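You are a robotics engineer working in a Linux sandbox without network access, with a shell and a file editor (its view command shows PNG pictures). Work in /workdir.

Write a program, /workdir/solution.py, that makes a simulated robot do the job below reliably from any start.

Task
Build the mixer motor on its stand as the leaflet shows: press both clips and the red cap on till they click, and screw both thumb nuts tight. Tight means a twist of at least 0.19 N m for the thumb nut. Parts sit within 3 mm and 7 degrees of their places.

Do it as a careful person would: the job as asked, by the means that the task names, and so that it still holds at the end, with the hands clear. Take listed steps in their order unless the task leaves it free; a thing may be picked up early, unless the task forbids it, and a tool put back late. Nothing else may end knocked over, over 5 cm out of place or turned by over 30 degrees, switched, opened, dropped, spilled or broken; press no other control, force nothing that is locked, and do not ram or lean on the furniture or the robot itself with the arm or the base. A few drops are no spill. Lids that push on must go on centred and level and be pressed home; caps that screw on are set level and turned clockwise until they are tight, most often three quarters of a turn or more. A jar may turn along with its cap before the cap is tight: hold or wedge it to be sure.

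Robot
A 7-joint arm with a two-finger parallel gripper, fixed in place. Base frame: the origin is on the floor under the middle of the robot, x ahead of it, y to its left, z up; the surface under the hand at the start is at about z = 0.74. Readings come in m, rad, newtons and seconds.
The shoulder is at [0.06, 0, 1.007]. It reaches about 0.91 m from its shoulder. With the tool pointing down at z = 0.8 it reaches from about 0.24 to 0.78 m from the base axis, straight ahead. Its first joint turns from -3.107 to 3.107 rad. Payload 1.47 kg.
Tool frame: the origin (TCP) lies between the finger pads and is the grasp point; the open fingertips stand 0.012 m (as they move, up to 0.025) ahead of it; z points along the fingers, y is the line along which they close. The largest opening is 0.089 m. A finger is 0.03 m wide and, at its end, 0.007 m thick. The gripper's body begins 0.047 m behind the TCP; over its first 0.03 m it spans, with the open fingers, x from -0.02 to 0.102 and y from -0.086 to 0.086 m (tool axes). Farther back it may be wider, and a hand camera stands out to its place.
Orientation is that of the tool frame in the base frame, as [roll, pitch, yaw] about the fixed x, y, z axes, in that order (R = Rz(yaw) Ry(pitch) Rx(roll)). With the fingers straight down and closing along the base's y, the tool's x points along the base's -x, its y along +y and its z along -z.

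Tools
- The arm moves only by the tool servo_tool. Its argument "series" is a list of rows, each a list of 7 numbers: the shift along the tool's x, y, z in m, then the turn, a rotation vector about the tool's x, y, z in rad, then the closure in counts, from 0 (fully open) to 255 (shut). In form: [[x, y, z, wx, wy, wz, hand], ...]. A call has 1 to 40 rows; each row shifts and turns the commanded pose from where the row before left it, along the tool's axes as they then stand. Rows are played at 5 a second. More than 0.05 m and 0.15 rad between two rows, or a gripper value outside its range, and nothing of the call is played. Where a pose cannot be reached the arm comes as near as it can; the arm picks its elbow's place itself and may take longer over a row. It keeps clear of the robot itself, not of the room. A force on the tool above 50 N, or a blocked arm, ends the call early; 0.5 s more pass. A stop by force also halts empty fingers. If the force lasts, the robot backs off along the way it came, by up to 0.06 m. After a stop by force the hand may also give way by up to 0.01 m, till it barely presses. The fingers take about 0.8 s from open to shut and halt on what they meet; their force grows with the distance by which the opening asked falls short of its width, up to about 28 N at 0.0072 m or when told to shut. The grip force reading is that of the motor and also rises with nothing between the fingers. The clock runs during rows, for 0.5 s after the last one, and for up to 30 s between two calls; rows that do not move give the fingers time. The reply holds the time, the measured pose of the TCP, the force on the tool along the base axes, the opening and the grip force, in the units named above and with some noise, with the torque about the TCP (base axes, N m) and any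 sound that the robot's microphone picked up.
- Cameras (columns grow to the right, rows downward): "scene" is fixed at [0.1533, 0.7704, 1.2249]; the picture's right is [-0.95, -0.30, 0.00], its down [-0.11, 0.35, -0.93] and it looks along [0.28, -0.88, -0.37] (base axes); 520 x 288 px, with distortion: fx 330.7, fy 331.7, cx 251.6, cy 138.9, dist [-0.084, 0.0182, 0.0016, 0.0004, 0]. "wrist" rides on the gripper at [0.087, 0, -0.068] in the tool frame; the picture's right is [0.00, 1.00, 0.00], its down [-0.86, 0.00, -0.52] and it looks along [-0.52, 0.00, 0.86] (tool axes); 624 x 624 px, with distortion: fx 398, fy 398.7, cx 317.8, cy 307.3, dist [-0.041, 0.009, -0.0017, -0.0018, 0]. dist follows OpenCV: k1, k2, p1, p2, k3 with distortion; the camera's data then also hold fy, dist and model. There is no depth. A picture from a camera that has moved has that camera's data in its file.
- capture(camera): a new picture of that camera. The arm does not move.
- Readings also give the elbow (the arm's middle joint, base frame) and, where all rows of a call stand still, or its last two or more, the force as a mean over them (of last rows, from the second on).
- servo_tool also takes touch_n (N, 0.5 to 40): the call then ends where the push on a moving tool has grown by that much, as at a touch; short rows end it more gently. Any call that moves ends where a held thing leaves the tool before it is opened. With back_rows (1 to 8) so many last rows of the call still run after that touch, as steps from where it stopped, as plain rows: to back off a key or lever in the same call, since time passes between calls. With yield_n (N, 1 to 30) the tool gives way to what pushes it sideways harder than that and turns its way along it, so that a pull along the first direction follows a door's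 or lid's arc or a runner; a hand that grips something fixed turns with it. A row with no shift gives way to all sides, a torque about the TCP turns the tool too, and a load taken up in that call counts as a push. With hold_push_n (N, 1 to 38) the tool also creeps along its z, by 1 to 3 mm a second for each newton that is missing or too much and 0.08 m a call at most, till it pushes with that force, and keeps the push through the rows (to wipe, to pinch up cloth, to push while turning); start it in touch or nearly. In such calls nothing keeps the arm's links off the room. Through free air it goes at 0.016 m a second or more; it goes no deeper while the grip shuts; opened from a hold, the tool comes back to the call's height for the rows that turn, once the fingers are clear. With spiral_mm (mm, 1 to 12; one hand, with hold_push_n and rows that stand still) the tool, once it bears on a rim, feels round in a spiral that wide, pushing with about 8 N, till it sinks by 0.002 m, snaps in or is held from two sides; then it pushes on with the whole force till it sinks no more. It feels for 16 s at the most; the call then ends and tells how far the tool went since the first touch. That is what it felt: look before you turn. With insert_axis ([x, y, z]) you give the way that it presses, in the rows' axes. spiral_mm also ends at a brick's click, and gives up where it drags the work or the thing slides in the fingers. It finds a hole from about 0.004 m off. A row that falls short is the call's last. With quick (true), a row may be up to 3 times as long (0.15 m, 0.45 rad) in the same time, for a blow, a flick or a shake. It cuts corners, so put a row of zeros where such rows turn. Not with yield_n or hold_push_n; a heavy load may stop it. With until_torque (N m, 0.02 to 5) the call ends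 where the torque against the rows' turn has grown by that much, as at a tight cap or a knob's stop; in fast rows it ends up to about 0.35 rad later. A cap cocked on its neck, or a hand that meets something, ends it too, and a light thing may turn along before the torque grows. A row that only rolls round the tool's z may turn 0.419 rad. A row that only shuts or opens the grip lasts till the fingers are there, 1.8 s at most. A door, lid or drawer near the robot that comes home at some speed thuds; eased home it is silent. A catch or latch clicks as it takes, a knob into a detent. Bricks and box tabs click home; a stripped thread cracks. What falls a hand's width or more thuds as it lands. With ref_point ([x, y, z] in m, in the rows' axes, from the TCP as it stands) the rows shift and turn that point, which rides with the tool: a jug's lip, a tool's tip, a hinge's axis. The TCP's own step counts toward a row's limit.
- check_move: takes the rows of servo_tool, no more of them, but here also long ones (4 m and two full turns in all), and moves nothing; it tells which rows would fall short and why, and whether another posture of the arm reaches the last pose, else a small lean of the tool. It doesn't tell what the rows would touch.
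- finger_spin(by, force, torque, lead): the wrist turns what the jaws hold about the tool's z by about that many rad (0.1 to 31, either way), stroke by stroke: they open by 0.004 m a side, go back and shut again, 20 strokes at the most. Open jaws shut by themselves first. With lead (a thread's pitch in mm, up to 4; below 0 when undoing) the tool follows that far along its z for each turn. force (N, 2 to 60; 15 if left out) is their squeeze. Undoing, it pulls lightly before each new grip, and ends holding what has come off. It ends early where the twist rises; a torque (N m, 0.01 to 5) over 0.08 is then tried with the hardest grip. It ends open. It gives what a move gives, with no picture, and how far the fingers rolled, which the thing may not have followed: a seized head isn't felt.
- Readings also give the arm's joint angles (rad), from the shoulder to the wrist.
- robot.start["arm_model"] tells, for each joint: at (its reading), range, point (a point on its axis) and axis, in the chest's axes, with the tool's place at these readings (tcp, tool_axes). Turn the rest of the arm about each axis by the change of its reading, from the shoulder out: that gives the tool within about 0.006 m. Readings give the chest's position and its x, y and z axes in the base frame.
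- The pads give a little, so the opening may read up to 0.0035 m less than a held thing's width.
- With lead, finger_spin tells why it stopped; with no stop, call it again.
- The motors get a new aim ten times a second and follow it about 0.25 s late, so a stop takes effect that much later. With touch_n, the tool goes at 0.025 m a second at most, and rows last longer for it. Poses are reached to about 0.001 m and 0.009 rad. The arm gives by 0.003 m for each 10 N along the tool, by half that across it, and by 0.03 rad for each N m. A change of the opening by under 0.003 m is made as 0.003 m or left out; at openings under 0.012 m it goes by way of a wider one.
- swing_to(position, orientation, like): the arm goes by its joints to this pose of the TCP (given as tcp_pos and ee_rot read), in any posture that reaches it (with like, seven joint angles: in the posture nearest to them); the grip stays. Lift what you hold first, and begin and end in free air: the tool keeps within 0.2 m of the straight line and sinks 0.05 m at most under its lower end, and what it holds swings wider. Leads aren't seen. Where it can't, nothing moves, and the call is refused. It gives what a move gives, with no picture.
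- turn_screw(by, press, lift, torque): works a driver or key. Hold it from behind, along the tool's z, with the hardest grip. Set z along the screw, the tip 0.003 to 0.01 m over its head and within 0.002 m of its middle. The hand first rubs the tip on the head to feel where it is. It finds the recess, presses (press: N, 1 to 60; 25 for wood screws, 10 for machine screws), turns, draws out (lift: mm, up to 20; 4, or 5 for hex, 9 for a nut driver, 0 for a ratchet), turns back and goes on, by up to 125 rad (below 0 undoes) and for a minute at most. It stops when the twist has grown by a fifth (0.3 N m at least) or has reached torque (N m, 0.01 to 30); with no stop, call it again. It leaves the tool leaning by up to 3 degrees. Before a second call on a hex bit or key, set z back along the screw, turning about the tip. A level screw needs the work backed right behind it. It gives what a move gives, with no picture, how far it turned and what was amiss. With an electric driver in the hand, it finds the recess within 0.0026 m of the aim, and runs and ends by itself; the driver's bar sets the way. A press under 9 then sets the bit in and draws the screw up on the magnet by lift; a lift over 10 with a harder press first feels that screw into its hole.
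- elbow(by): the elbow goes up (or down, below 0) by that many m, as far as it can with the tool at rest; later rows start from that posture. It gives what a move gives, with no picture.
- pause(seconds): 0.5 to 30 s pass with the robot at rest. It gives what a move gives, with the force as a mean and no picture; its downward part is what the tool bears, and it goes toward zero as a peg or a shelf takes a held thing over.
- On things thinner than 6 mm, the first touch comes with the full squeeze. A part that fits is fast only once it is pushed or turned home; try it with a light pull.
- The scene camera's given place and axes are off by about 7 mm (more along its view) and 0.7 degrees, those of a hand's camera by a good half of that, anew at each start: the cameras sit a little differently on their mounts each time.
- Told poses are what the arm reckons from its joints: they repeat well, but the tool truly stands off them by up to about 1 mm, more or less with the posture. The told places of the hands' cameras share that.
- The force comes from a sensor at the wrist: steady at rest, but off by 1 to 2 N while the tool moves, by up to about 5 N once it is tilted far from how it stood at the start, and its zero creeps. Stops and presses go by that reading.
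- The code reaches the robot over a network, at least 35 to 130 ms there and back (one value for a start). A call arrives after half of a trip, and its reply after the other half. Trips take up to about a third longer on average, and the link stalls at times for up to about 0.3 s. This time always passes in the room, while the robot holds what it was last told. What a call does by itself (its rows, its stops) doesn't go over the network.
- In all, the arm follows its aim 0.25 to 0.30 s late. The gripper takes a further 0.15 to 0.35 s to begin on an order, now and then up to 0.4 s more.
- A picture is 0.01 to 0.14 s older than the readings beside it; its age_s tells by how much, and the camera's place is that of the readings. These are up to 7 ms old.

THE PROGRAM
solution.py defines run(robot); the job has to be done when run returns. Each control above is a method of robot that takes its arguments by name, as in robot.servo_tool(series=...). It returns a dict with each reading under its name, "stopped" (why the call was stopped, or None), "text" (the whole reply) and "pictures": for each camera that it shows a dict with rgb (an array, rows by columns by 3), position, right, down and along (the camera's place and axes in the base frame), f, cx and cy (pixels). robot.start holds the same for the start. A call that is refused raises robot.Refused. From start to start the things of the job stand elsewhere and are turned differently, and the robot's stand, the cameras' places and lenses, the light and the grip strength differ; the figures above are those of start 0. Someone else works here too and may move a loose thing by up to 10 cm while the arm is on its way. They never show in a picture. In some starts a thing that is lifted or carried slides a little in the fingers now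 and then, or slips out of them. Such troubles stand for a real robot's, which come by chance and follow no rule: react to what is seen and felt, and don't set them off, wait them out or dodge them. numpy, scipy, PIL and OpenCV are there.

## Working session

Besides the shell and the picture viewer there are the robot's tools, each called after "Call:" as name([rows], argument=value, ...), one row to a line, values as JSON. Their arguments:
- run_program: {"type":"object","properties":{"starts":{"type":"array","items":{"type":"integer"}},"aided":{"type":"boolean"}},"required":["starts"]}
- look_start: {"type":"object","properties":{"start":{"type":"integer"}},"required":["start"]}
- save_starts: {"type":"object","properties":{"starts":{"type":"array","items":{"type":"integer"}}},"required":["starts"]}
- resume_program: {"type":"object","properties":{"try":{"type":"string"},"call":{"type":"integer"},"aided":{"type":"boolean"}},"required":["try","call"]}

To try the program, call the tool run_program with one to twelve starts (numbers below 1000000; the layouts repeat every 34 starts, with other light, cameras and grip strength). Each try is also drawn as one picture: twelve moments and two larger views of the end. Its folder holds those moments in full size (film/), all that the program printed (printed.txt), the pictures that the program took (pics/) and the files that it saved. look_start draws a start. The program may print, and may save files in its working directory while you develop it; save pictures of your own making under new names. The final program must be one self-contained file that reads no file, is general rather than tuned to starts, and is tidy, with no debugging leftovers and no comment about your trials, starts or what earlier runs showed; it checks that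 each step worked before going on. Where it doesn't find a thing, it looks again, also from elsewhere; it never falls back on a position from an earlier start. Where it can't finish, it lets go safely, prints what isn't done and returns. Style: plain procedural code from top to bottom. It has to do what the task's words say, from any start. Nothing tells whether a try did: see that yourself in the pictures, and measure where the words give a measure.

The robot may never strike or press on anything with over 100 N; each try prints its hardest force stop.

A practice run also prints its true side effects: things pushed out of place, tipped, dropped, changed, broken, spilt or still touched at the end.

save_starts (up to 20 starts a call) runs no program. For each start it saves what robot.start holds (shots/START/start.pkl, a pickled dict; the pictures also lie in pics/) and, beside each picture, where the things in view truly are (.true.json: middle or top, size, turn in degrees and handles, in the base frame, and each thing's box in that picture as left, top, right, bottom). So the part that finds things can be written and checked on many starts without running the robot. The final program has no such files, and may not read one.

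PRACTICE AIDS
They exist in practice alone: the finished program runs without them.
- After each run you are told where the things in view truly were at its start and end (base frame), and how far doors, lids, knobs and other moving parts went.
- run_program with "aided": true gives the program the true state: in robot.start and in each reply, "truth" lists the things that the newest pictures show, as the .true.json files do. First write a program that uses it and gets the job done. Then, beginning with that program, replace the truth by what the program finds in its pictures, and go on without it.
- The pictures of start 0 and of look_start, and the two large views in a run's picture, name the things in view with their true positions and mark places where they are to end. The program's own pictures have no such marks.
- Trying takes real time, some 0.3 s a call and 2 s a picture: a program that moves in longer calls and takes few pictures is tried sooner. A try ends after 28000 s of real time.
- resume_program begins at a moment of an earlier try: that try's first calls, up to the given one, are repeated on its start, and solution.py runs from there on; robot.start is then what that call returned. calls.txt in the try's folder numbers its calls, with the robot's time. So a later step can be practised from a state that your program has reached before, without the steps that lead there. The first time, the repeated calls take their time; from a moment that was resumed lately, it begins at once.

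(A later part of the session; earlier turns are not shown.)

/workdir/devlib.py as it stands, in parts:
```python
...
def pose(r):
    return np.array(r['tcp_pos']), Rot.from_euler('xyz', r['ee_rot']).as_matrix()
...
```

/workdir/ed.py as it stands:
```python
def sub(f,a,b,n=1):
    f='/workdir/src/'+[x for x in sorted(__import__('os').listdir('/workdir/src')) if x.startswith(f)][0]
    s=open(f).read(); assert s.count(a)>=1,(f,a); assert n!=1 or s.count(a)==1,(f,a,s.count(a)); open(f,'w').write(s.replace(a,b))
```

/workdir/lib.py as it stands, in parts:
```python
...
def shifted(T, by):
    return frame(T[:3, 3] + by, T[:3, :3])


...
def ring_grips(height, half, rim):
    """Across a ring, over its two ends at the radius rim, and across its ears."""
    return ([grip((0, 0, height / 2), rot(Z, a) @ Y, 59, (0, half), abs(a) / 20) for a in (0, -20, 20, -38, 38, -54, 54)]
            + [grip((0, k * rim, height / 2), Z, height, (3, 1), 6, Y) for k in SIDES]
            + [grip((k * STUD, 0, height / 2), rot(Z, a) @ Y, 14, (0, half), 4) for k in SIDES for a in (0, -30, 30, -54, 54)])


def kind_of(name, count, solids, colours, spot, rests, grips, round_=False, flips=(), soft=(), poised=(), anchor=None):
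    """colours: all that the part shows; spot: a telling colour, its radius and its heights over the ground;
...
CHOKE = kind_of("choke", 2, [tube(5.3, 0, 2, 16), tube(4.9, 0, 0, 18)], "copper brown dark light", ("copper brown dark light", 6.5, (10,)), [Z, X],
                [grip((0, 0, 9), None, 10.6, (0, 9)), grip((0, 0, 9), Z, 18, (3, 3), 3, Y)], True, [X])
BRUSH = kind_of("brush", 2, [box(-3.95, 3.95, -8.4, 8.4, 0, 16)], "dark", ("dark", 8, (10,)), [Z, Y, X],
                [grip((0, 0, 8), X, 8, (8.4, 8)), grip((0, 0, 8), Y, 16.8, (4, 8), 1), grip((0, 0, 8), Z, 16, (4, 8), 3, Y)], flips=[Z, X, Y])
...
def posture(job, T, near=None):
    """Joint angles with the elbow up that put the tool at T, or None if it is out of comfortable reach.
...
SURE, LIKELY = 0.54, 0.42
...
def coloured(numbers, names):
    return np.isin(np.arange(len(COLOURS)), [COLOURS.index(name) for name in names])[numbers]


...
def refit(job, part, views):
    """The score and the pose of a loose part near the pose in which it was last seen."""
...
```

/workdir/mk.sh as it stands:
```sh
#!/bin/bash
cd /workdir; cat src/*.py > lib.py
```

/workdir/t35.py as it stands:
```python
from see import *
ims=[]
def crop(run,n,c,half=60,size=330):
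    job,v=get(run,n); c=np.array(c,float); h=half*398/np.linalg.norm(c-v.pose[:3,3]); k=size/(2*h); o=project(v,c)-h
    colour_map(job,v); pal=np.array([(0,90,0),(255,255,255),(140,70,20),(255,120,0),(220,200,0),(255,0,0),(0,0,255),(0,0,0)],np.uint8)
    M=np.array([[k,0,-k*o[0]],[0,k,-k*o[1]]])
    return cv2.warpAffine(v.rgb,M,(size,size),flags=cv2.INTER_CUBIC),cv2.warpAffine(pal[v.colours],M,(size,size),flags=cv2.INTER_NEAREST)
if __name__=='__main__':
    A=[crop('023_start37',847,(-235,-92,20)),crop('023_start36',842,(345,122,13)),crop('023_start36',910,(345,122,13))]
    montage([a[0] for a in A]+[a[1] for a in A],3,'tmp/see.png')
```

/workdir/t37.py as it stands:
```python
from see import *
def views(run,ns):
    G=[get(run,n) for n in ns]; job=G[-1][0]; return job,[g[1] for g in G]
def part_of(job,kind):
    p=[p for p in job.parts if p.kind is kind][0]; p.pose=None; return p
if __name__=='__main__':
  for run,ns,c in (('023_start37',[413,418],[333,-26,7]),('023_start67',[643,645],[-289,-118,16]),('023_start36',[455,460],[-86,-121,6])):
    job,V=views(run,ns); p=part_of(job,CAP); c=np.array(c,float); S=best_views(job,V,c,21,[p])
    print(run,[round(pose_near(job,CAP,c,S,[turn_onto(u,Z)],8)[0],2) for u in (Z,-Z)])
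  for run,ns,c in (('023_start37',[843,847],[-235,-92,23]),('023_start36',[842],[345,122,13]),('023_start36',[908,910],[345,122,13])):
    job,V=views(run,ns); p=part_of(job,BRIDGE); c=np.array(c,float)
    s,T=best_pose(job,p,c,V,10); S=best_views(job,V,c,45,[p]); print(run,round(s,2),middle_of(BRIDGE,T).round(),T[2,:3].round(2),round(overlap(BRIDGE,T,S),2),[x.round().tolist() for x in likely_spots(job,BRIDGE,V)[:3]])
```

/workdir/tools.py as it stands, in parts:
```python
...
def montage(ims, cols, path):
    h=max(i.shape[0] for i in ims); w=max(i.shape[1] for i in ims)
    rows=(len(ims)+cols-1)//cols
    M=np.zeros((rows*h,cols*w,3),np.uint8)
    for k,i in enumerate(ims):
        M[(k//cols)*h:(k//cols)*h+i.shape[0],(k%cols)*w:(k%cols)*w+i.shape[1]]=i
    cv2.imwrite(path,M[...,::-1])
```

View /workdir/tmp/see.png

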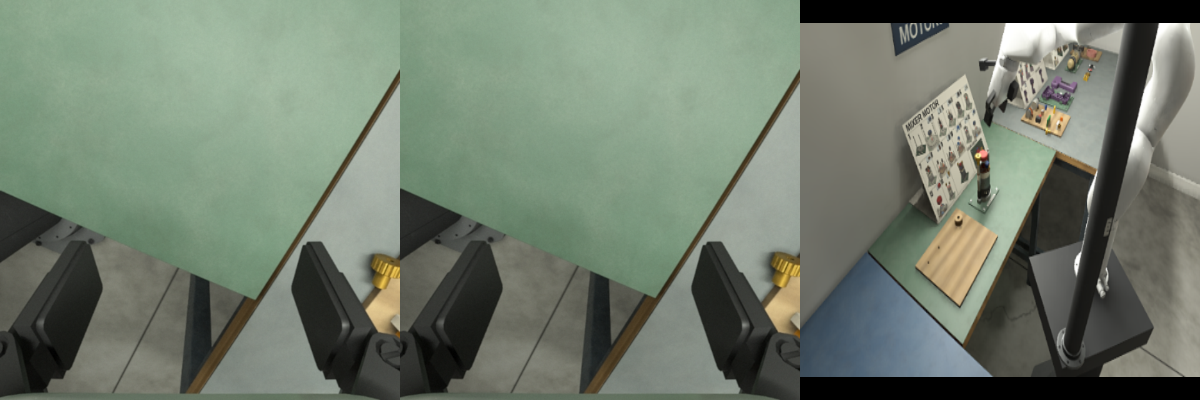

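```bash
cd /workdir && cat > t50.py <<'E'
from t35 import *
A=[crop('026_start133',319,(154.6,-38.6,4),28,250),crop('026_start137',221,(115,-118,4),28,250),crop('026_start109',270,(30,-38,14),28,250),crop('026_start109',307,(30,-38,14),28,250)]
montage([a[0] for a in A]+[a[1] for a in A],4,'tmp/see.png')
E
python t50.py
```

```text
(no output)
```

View /workdir/tmp/see.png

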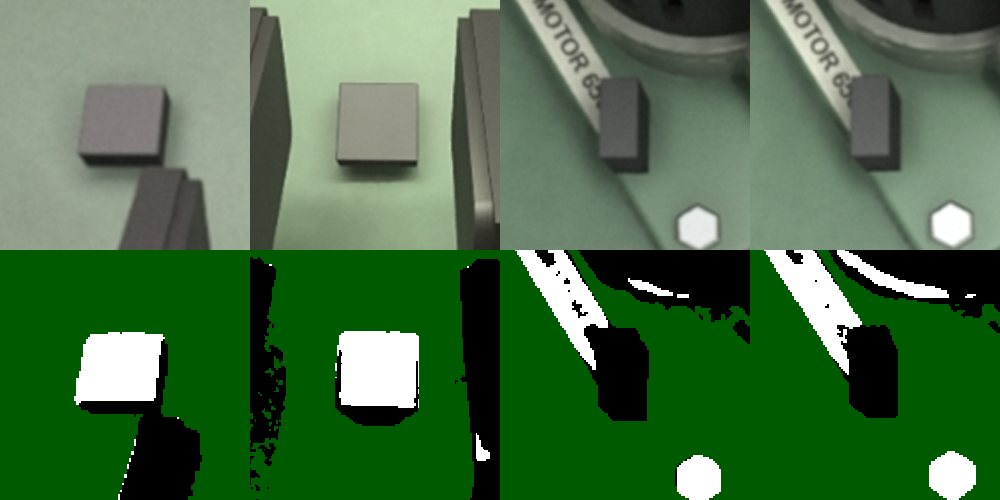

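```bash
cd /workdir && python - <<'E'
from ed import sub
sub('20','''def kind_of(name, count, solids, colours, spot, rests, grips, round_=False, flips=(), soft=(), poised=(), anchor=None):
    """colours: all that the part shows; spot: a telling colour, its radius and its heights over the ground;
    rests: the part's directions that may point up as it lies; poised: such from which it tips the right way when let go;
    flips: half turns that leave it the same; anchor: where on its axis the telling colour is."""
''','''def kind_of(name, count, solids, colours, spot, rests, grips, round_=False, flips=(), soft=(), poised=(),
            anchor=None, stray=()):
    """A kind of part, described as it stands in the motor.

    colours: all that the part shows; stray: such that it takes on in shade or glare;
    spot: a telling colour, its radius and its heights over the ground; anchor: where on the axis that colour is;
    rests: the part's directions that may point up as it lies; poised: such from which it tips upright when let go;
    flips: half turns that leave it the same.
    """
''')
sub('20','colours=colours.split(), spot=spot,','colours=colours.split(), stray=stray, spot=spot,')
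sub('20','ring_grips(18, 9, 26), flips=[Z, X, Y])','ring_grips(18, 9, 26), flips=[Z, X, Y], stray=["dark"])')
sub('20','poised=[(0, 1, 0.15)], anchor=25)','poised=[(0, 1, 0.15)], anchor=25, stray=["dark"])')
sub('20','(4, 8), 3, Y)], flips=[Z, X, Y])','(4, 8), 3, Y)], flips=[Z, X, Y], stray=["light"])')
sub('45','coloured(numbers, ["dark"] * (kind.colours == ["light"]))','coloured(numbers, kind.stray)')
sub('70','''            if score < LIKELY - 0.04 * min(part.doubts, 3) or last''','''            least = LIKELY - 0.04 * min(part.doubts + 2 * (kind in (BRUSH, CHOKE)), 3)
            if score < least or last''')
sub('70','posture(job, shifted(T, lift * Z), job.joints) is None:','all(posture(job, shifted(T, lift * Z), near) is None for near in (job.joints, None)):')
sub('60','''5 * abs(joints[2]) if good else np.inf''','''5 * abs(joints[2]) + 8 * max(0.3 - abs(joints[5]), 0) if good else np.inf''')
E
grep -n "kind in (\|kind not in (" src/*.py | cut -c1-150; ./mk.sh; cat > t41.py <<'E'
from t37 import *
for run,ns,c in (('026_start133',[319],(154,-38,4)),('026_start137',[219,221],(115,-118,4)),('026_start109',[270],(30,-38,14))):
    job,V=views(run,ns); p=min((p for p in job.parts if p.kind is BRUSH and p.pose is not None),key=lambda p:np.linalg.norm(p.pose[:3,3]-c))
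    print(refit(job,p,V)[0])
E
python t41.py
```

```text
src/70_handle.py:71:            least = LIKELY - 0.04 * min(part.doubts + 2 * (kind in (BRUSH, CHOKE)), 3)
src/70_handle.py:316:    fast = not seat or kind not in (CLIP, CAP, NUT) or (screw_down(job, seat) >= TIGHT if kind is NUT else press_home(job, 24))
0.7996079363789101
0.789957859608053
0.3460514862451703
```

```bash
cd /workdir && ls && wc -l src/*.py
```

```text
__pycache__
cal_test.py
data.py
dev.py
devlib.py
ed.py
exp_main.py
export.py
lg.py
lib.py
lying.py
m1.py
m2.py
m3.py
m4.py
measure.py
mk.sh
offline.py
offline2.py
pics
pr.sh
recal.py
resume.txt
runs
see.py
shots
sm.py
solution.py
src
start0
t1.py
t10.py
t11.py
t12.py
t13.py
t14.py
t15.py
t16.py
t17.py
t18.py
t19.py
t2.py
t20.py
t21.py
t22.py
t23.py
t24.py
t25.py
t26.py
t27.py
t28.py
t29.py
t3.py
t30.py
t31.py
t32.py
t33.py
t34.py
t35.py
t36.py
t37.py
t38.py
t39.py
t4.py
t40.py
t41.py
t42.py
t43.py
t44.py
t45.py
t46.py
t47.py
t48.py
t49.py
t5.py
t50.py
t6.py
t7.py
t8.py
t9.py
tmp
tools.py
why.py
   186 src/10_geometry.py
   163 src/20_models.py
   185 src/30_vision.py
   299 src/40_arm.py
   258 src/45_find.py
   203 src/50_look.py
   296 src/60_plan.py
   328 src/70_handle.py
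   105 src/80_main.py
  2023 total
```

```bash
cd /workdir && cat src/10_geometry.py src/20_models.py
```

```text
"""Builds the mixer motor on its stand. Lengths are in millimetres, angles in degrees."""
import functools
import itertools
import re
from types import SimpleNamespace as Record

import cv2
import numpy as np
from scipy.optimize import least_squares
from scipy.spatial.transform import Rotation

# ---------------------------------------------------------------- poses and solids

X, Y, Z = np.eye(3)
DOWN = np.diag([-1.0, 1.0, -1.0])


def unit(v):
    return v / np.maximum(np.linalg.norm(v, axis=-1, keepdims=True), 1e-12)


def rot(axis, degrees):
    return cv2.Rodrigues(unit(np.asarray(axis, float)) * np.radians(degrees))[0]


def rotvec(R):
    return Rotation.from_matrix(R).as_rotvec()


def angle_of(R):
    return np.degrees(np.arccos(np.clip((np.trace(R[:3, :3]) - 1) / 2, -1, 1)))


def between(a, b):
    return np.degrees(np.arccos(np.clip(unit(a) @ unit(b), -1, 1)))


def turn_onto(a, b):
    """The shortest rotation that takes direction a to direction b."""
    axis = np.cross(a, b)
    if np.linalg.norm(axis) < 1e-9:
        axis = np.cross(a, X if abs(a[0]) < 0.9 else Y)
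    return rot(axis, between(a, b))


def frame(p=(0, 0, 0), R=None):
    T = np.eye(4)
    T[:3, 3] = p
    if R is not None:
        T[:3, :3] = R
    return T


def inverse(T):
    return frame(-T[:3, :3].T @ T[:3, 3], T[:3, :3].T)


def apply(T, points):
    return np.asarray(points, float) @ T[:3, :3].T + T[:3, 3]


def shifted(T, by):
    return frame(T[:3, 3] + by, T[:3, :3])


def heading(v):
    return np.degrees(np.arctan2(v[1], v[0]))


def box(x0, x1, y0, y1, z0, z1):
    return "box", (min(x0, x1), max(x0, x1), min(y0, y1), max(y0, y1), z0, z1)


def tube(outer, inner, z0, z1, x=0.0, y=0.0):
    return "tube", (x, y, outer, inner, z0, z1)


def distance_to(solids, P):
    """Signed distance of points from a union of solids."""
    best = np.full(P.shape[:-1], np.inf)
    x, y, z = P[..., 0], P[..., 1], P[..., 2]
    for kind, (a, b, c, d, z0, z1) in solids:
        dz = np.maximum(z0 - z, z - z1)
        if kind == "box":
            dx, dy = np.maximum(a - x, x - b), np.maximum(c - y, y - d)
        else:
            r = np.hypot(x - a, y - b)
            dx = dy = np.maximum(r - c, d - r) if d else r - c
        far = np.maximum(dx, 0) ** 2 + np.maximum(dz, 0) ** 2
        if kind == "box":
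            far = far + np.maximum(dy, 0) ** 2
        best = np.minimum(best, np.sqrt(far) + np.minimum(np.maximum(np.maximum(dx, dy), dz), 0))
    return best


def hidden(solids, P, eye, skin=0.12):
    """Tells for each point whether a solid stands between it and the eye."""
    D = eye - P
    D = np.where(np.abs(D) < 1e-9, 1e-9, D)
    cut = np.zeros(len(P), bool)

    def slab(axis, low, high):
        s, t = (low + skin - P[:, axis]) / D[:, axis], (high - skin - P[:, axis]) / D[:, axis]
        return np.minimum(s, t), np.maximum(s, t)

    def disc(x, y, radius):
        px, py = P[:, 0] - x, P[:, 1] - y
        square = D[:, 0] ** 2 + D[:, 1] ** 2
        middle = -(px * D[:, 0] + py * D[:, 1]) / square
        half = np.sqrt(np.maximum(middle ** 2 - (px ** 2 + py ** 2 - radius ** 2) / square, 0))
        return middle - half, middle + half

    for kind, (a, b, c, d, z0, z1) in solids:
        spans = [slab(2, z0, z1)] + ([slab(0, a, b), slab(1, c, d)] if kind == "box" else [disc(a, b, c - skin)])
        enter = np.maximum(np.max([s[0] for s in spans], 0), 0)
        leave = np.minimum(np.min([s[1] for s in spans], 0), 1)
        meets = enter < leave
        if kind == "tube" and d:
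            bore = disc(a, b, d + skin)
            meets &= (enter < bore[0]) | (leave > bore[1])
        cut |= meets
    return cut


def sharp_edges(solids, step):
    """Points on the edges of a union of solids, with the edges' directions."""
    points, ways = [], []
    for kind, (a, b, c, d, z0, z1) in solids:
        if kind == "box":
            limits = np.array([[a, b], [c, d], [z0, z1]])
            for axis, i, j in itertools.product(range(3), range(2), range(2)):
                n = max(int((limits[axis, 1] - limits[axis, 0]) / step), 1)
                P = np.zeros((n, 3))
                P[:, axis] = np.interp((np.arange(n) + 0.5) / n, [0, 1], limits[axis])
                P[:, axis - 1], P[:, axis - 2] = limits[axis - 1, i], limits[axis - 2, j]
                points.append(P)
                ways.append(np.tile(np.eye(3)[axis], (n, 1)))
        else:
            for radius, z in itertools.product((c, d) if d else (c,), (z0, z1)):
                t = np.linspace(0, 2 * np.pi, 4 * max(int(1.57 * radius / step), 3), endpoint=False)
                points.append(np.c_[a + radius * np.cos(t), b + radius * np.sin(t), z + 0 * t])
                ways.append(np.c_[-np.sin(t), np.cos(t), 0 * t])
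    P, W = np.vstack(points), np.vstack(ways)
    u = np.where(np.abs(W[:, 2:]) > 0.5, X, Z)
    v = np.cross(W, u)
    filled = sum(distance_to(solids, P + 0.15 * (i * u + j * v)) < 0 for i in (-1, 1) for j in (-1, 1))
    keep = filled % 2 == 1
    return P[keep], W[keep]


def flanks(solids, eye, step):
    """Points on the lines along which round solids turn away from the eye."""
    points = [np.zeros((0, 3))]
    for kind, (x, y, radius, _, z0, z1) in solids:
        away = np.hypot(eye[0] - x, eye[1] - y)
        if kind == "tube" and away > 1.05 * radius and z1 - z0 >= step:
            n = int((z1 - z0) / step)
            z = z0 + (np.arange(n) + 0.5) / n * (z1 - z0)
            for side in (-1, 1):
                t = np.arctan2(eye[1] - y, eye[0] - x) + side * np.arccos(radius / away)
                points.append(np.c_[x + radius * np.cos(t) + 0 * z, y + radius * np.sin(t) + 0 * z, z])
    return np.vstack(points)


def skin_points(solids, step):
    """Points spread over the surface of a union of solids."""
    points = []
    for kind, (a, b, c, d, z0, z1) in solids:
        def spread(low, high):
            return np.linspace(low, high, int((high - low) / step) + 2)
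        if kind == "box":
            points.append(np.stack(np.meshgrid(spread(a, b), spread(c, d), spread(z0, z1)), -1).reshape(-1, 3))
        else:
            for radius in spread(d, c):
                t, z = np.meshgrid(np.linspace(0, 2 * np.pi, int(6.3 * radius / step) + 6)[1:], spread(z0, z1))
                points.append(np.c_[a + radius * np.cos(t.ravel()), b + radius * np.sin(t.ravel()), z.ravel()])
    P = np.vstack(points)
    return P[distance_to(solids, P) > -0.2]


def shape(solids, step, soft=()):
    """A model for fitting. Soft solids take up room, but have no clear edges."""
    points, ways = sharp_edges(solids, step)
    return Record(solids=solids + list(soft), edged=solids, step=step, points=points, ways=ways)


# ---------------------------------------------------------------- shapes of the fixtures, the hand and the parts
# Bench axes: the origin is on the mat under the stand's middle, x runs through the studs, y toward the leaflet.

MAT_HEIGHT = 740.0
STUD, STUD_TOP = 38.0, 148.0
TIGHT, TIGHT_ENOUGH, THREAD = 0.3, 0.22, 8.0
SIDES = (-1, 1)

STAND = shape(
    [box(-65, 65, -45, 45, 0, 6), tube(32, 14, 6, 22), tube(14, 5.4, 6, 16)]
    + [s for k in SIDES for s in (box(k * 29, k * 46, -8, 8, 6, 22), tube(2.9, 0, 22, STUD_TOP, k * STUD))]
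    + [tube(4.3, 0, 6, 10, i * 56, j * 36) for i in SIDES for j in SIDES], 2.5)
LABEL = box(-35, 35, -45, -31, 0, 6.3)
BOARD = shape([box(-130, 130, -110, 110, 0, 9), tube(17, 5.3, 9, 27, 85, 62),
               tube(2.5, 0, 9, 18, -95.3, 70), tube(2.5, 0, 9, 18, -35.3, 70)], 4)
LEAFLET = [box(-210, 210, 0, 300, -200, 0)]
LEAFLET_FOOT = Record(solids=[], edged=[], step=5, ways=np.array(([X] * 50 + [Y] * 60) * 2), points=np.array(
    [p for margin in (0, 7.5) for p in [(x, margin, 0) for x in range(-196, 200, 8)]
     + [(k * (210 - margin), y, 0) for k in SIDES for y in range(10, 250, 8)]], float))
BOARD_NEAR = frame((-245, -35, 0))
LEAFLET_NEAR = frame((20, 92.4, 6.3), rot(X, 60))
MAT_LOW, MAT_HIGH = np.array([-440.0, -205.0]), np.array([440.0, 292.0])

BODY = [box(-21, 27, -50, 50, -75, -47), box(-31, 31, -51, 51, -115, -75), box(-38, 38, -48, 48, -152, -115),
        box(-56, -28, -18, 18, -124, -78), box(68, 107, -15, 15, -100, -63), box(30, 75, -7, 7, -130, -88),
        tube(39, 0, -200, -150), box(-11, 11, -57, -35, -181, -158)]


def tip_ahead(opening):
    """How far the fingertips stand ahead of the TCP; they swing on 55 mm links."""
    return np.sqrt(55 ** 2 - (opening / 2 - 9) ** 2) - 29.9


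def fingers(opening):
    y, z = opening / 2, tip_ahead(opening)
    return [s for k in SIDES for s in (box(-15, 15, k * y, k * (y + 6.5), z - 19, z),
                                       box(-15.5, 15.5, k * y, k * (y + 11.5), z - 42, z - 19))]


def linkage(opening):
    y, z = opening / 2, tip_ahead(opening)
    swing = np.arcsin((y - 9) / 55) + 0.515
    corner_y, corner_z = 36 + 54.4 * np.sin(swing), 54.4 * np.cos(swing) - 91
    return [s for k in SIDES for s in (box(-16, 16, k * y, k * (y + 22), z - 53, z - 39),
                                       box(-16, 16, k * (y + 5), k * (y + 34), z - 70, z - 49),
                                       box(-8, 8, k * 35, k * corner_y, corner_z - 20, corner_z + 14))]


def ears(z0, z1):
    return [s for k in SIDES for s in (tube(7, 3.3, z0, z1, k * STUD), box(k * 28.5, k * 32, -4, 4, z0, z1))]


def grip(centre, across, width, reach, cost=0.0, up=Z, rough=False):
    """A place to pinch: its middle, the line of closing (None: any line across the part's axis) and the width.

    reach gives the half sizes of the faces that the pads may touch, across and along the direction up.
    In a rough grip the part may turn as the fingers shut.
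    """
    return Record(centre=np.array(centre, float), across=across, width=width, reach=reach, cost=cost, up=up, rough=rough)


def ring_grips(height, half, rim):
    """Across a ring, over its two ends at the radius rim, and across its ears."""
    return ([grip((0, 0, height / 2), rot(Z, a) @ Y, 59, (0, half), abs(a) / 20) for a in (0, -20, 20, -38, 38, -54, 54)]
            + [grip((0, k * rim, height / 2), Z, height, (3, 1), 6, Y) for k in SIDES]
            + [grip((k * STUD, 0, height / 2), rot(Z, a) @ Y, 14, (0, half), 4) for k in SIDES for a in (0, -30, 30, -54, 54)])


def kind_of(name, count, solids, colours, spot, rests, grips, round_=False, flips=(), soft=(), poised=(),
            anchor=None, stray=()):
    """A kind of part, described as it stands in the motor.

    colours: all that the part shows; stray: such that it takes on in shade or glare;
    spot: a telling colour, its radius and its heights over the ground; anchor: where on the axis that colour is;
    rests: the part's directions that may point up as it lies; poised: such from which it tips upright when let go;
    flips: half turns that leave it the same.
    """
    model = shape(solids, 1.0 if count > 1 else 1.8, soft)
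    top = max(size[5] for _, size in model.solids)
    middle = frame((0, 0, top / 2))
    skin = skin_points(model.solids, 2)
    radius = np.linalg.norm(skin - middle[:3, 3], axis=1).max()
    return Record(name=name, count=count, model=model, top=top, skin=skin, radius=radius, middle=middle[:3, 3],
                  anchor=Z * (anchor or top / 2), colours=colours.split(), stray=stray, spot=spot, grips=grips, round=round_, turns={},
                  rests=[unit(np.array(up, float)) for up in rests], poised=[unit(np.array(up, float)) for up in poised],
                  same=[np.eye(4)] + [middle @ frame(R=rot(axis, 180)) @ inverse(middle) for axis in flips])


RING_RESTS = [Z, (0.59, 0.81, 0), (0.31, 0.95, 0), Y]
CAP = kind_of("red cap", 1, [tube(20, 17.6, 0, 11), tube(20, 0, 11, 13)], "red", ("red", 19, (10,)), [Z, -Z, X],
              [grip((0, 0, 6.5), None, 40, (0, 6))], True)
PLATE = kind_of(
    "brush plate", 1,
    [tube(29.4, 12.4, 0, 4)] + ears(0, 4) + [s for k in SIDES for s in (
        tube(7.5, 5.9, 4, 10.5, k * 21.5), box(-8, 8, k * 27, k * 32.4, 0, 4), box(-5.2, 5.2, k * 30.3, k * 31.5, 4, 11.5),
        box(-6.3, -5.2, k * 12.7, k * 31.5, 4, 11.5), box(5.2, 6.3, k * 12.7, k * 31.5, 4, 11.5))],
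    "brown copper brass", ("brown", 28, (4,)), [Z, -Z],
    [grip((0, 0, 7.8), Y, 64.8, (6, 3.7))] + [grip((0, k * 22, 7.8), X, 12.6, (9, 3.7), 2) for k in SIDES]
    + [grip((k * 21.5, 0, 7.2), rot(Z, a) @ Y, 15, (0, 3.2), 2) for k in SIDES for a in (0, -30, 30)],
    flips=[Z], poised=[(1, 0, 0.27)])
BAFFLE = kind_of("air baffle", 1, [tube(29.5, 26.7, 0, 30)] + ears(0, 30), "dark", ("dark", 32, (20,)), RING_RESTS,
                 ring_grips(30, 15, 26), flips=[Z, X, Y])
STATOR = kind_of("stator", 1, [tube(29.4, 19, 9, 45)] + ears(9, 45), "copper dark light", ("dark light copper", 30, (40,)),
                 RING_RESTS, ring_grips(54, 18, 19)[:9], flips=[Z, X, Y],
                 soft=[tube(4, 0, 0, 54, *(rot(Z, a) @ Y * 22 * k)[:2]) for k in SIDES for a in (-45, -22, 0, 22, 45)])
ARMATURE = kind_of(
    "armature", 1,
    [tube(5, 0, 0, 14.5), tube(6.4, 0, 14.5, 22), tube(24.6, 0, 22, 28.5), tube(17.4, 0, 42, 80),
     tube(11, 0, 97, 120.3), tube(6.3, 0, 120.3, 128), tube(5, 0, 128, 139.6)],
    "copper brown dark light", ("copper", 14, (100, 70, 18)), [Z, (1, 0, -0.13)],
    [grip((0, 0, 108.5), None, 22, (0, 11)), grip((0, 0, 61), None, 35, (0, 18), 2)], True,
    soft=[tube(14, 0, 28.5, 42), tube(15.5, 0, 80, 89), tube(10, 0, 89, 97)], anchor=100)
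COLLAR = kind_of("collar", 1, [tube(29.6, 26, 0, 18)] + ears(0, 18), "light", ("light", 32, (14,)), RING_RESTS,
                 ring_grips(18, 9, 26), flips=[Z, X, Y], stray=["dark"])
BRIDGE = kind_of(
    "bridge", 1,
    [tube(17, 14, 22, 33), tube(14, 7, 22, 27.5)]
    + [s for k in SIDES for s in (tube(7, 3.3, 0, 27, k * STUD), box(k * 15, k * 33.5, -5.9, 5.9, 22, 27))],
    "light", ("light", 18, (28, 8)), [Z, -Z, (0, 1, 0.45)],
    [grip((0, 0, 27.5), rot(Z, a) @ Y, 34, (0, 5.5), abs(a) / 20) for a in (0, -22, 22, -33, 33, -45, 45, -53, 53, -62, 62)]
    + [grip((k * STUD, 0, 13.5), rot(Z, a) @ Y, 14, (0, 13), 5) for k in SIDES for a in (0, -30, 30, -60, 60)]
    + [grip((0, 0, 30.5), X, 34, (0, 2.5), 5)] + [grip((k * STUD, 0, 9), X, 14, (0, 9), 5) for k in SIDES],
    flips=[Z], poised=[(0, 1, 0.15)], anchor=25, stray=["dark"])
NUT = kind_of("thumb nut", 2, [tube(12.7, 3.2, 17, 28), tube(6, 3.2, 0, 17)], "brass light", ("brass", 12, (22, 8)),
              [Z, -Z, X, (1, 0, 0.39)], [grip((0, 0, 22.5), None, 25.4, (0, 5.5)), grip((0, 0, 8), None, 12, (0, 8), 1)], True)
BEARING = kind_of("bearing", 2, [tube(13, 11.1, 0, 8), tube(11.1, 7.1, 0.3, 7.7), tube(7.1, 5.1, 0, 8)],
                  "blue light dark", ("blue", 11, (8,)), [Z, X], [grip((0, 0, 4), None, 26, (0, 4))], True, [X])
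CLIP = kind_of("clip", 2, [box(-8.8, 8.8, -6.5, 6.5, 11.3, 13)] + [box(k * 7.1, k * 8.8, -6.5, 6.5, 0, 11.3) for k in SIDES],
               "blue", ("blue", 9, (9,)), [Z, -Z, X, Y],
               [grip((0, 0, 6.5), X, 17.6, (6.5, 6.5))] + [grip((k * 8, 0, 6.5), Y, 13, (0.8, 6.5), 1) for k in SIDES], flips=[Z])
CHOKE = kind_of("choke", 2, [tube(5.3, 0, 2, 16), tube(4.9, 0, 0, 18)], "copper brown dark light", ("copper brown dark light", 6.5, (10,)), [Z, X],
                [grip((0, 0, 9), None, 10.6, (0, 9)), grip((0, 0, 9), Z, 18, (3, 3), 3, Y)], True, [X])
BRUSH = kind_of("brush", 2, [box(-3.95, 3.95, -8.4, 8.4, 0, 16)], "dark", ("dark", 8, (10,)), [Z, Y, X],
                [grip((0, 0, 8), X, 8, (8.4, 8)), grip((0, 0, 8), Y, 16.8, (4, 8), 1), grip((0, 0, 8), Z, 16, (4, 8), 3, Y)], flips=[Z, X, Y], stray=["light"])
BRUSH_ON_END = frame(BRUSH.middle, rot(X, 90)) @ frame(-BRUSH.middle)
KINDS = [CAP, PLATE, ARMATURE, BAFFLE, STATOR, COLLAR, BRIDGE, NUT, BEARING, CLIP, BRUSH, CHOKE]


def seat_for(kind, x, y, z, fall, host=None):
    """Where a part belongs, how far above that it may be let go, and the kind of part that takes it (None: the stand)."""
    return Record(kind=kind, pose=frame((x, y, z)), fall=fall, host=host)


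SEATS = ([seat_for(BEARING, 0, 0, 16, 32), seat_for(ARMATURE, 0, 0, 7, 1, BEARING), seat_for(BAFFLE, 0, 0, 22, 48),
          seat_for(STATOR, 0, 0, 43, 16), seat_for(COLLAR, 0, 0, 88, 4), seat_for(PLATE, 0, 0, 106, 3)]
         + [seat_for(CHOKE, k * 21.5, 0, 110, 2, PLATE) for k in SIDES]
         + [seat_for(BRUSH, 0, k * 20.6, 110, 2, PLATE) for k in SIDES]
         + [seat_for(CLIP, 0, k * 22, 116, 2, PLATE) for k in SIDES]
         + [seat_for(BRIDGE, 0, 0, 110, 3), seat_for(BEARING, 0, 0, 137.5, 4, BRIDGE), seat_for(CAP, 0, 0, 138.5, 2, BRIDGE)]
         + [seat_for(NUT, k * STUD, 0, 137.5, 1) for k in SIDES])


def middle_of(kind, T):
    return apply(T, kind.middle)


def difference(kind, A, B):
    """The distance and the angle between two poses of a part, not counting turns that leave it the same."""
    turns = [(inverse(A) @ B @ S)[:3, :3] for S in kind.same]
    angle = min(between(Z, R[:, 2]) if kind.round else angle_of(R) for R in turns)
    return np.linalg.norm(middle_of(kind, A) - middle_of(kind, B)), angle
```

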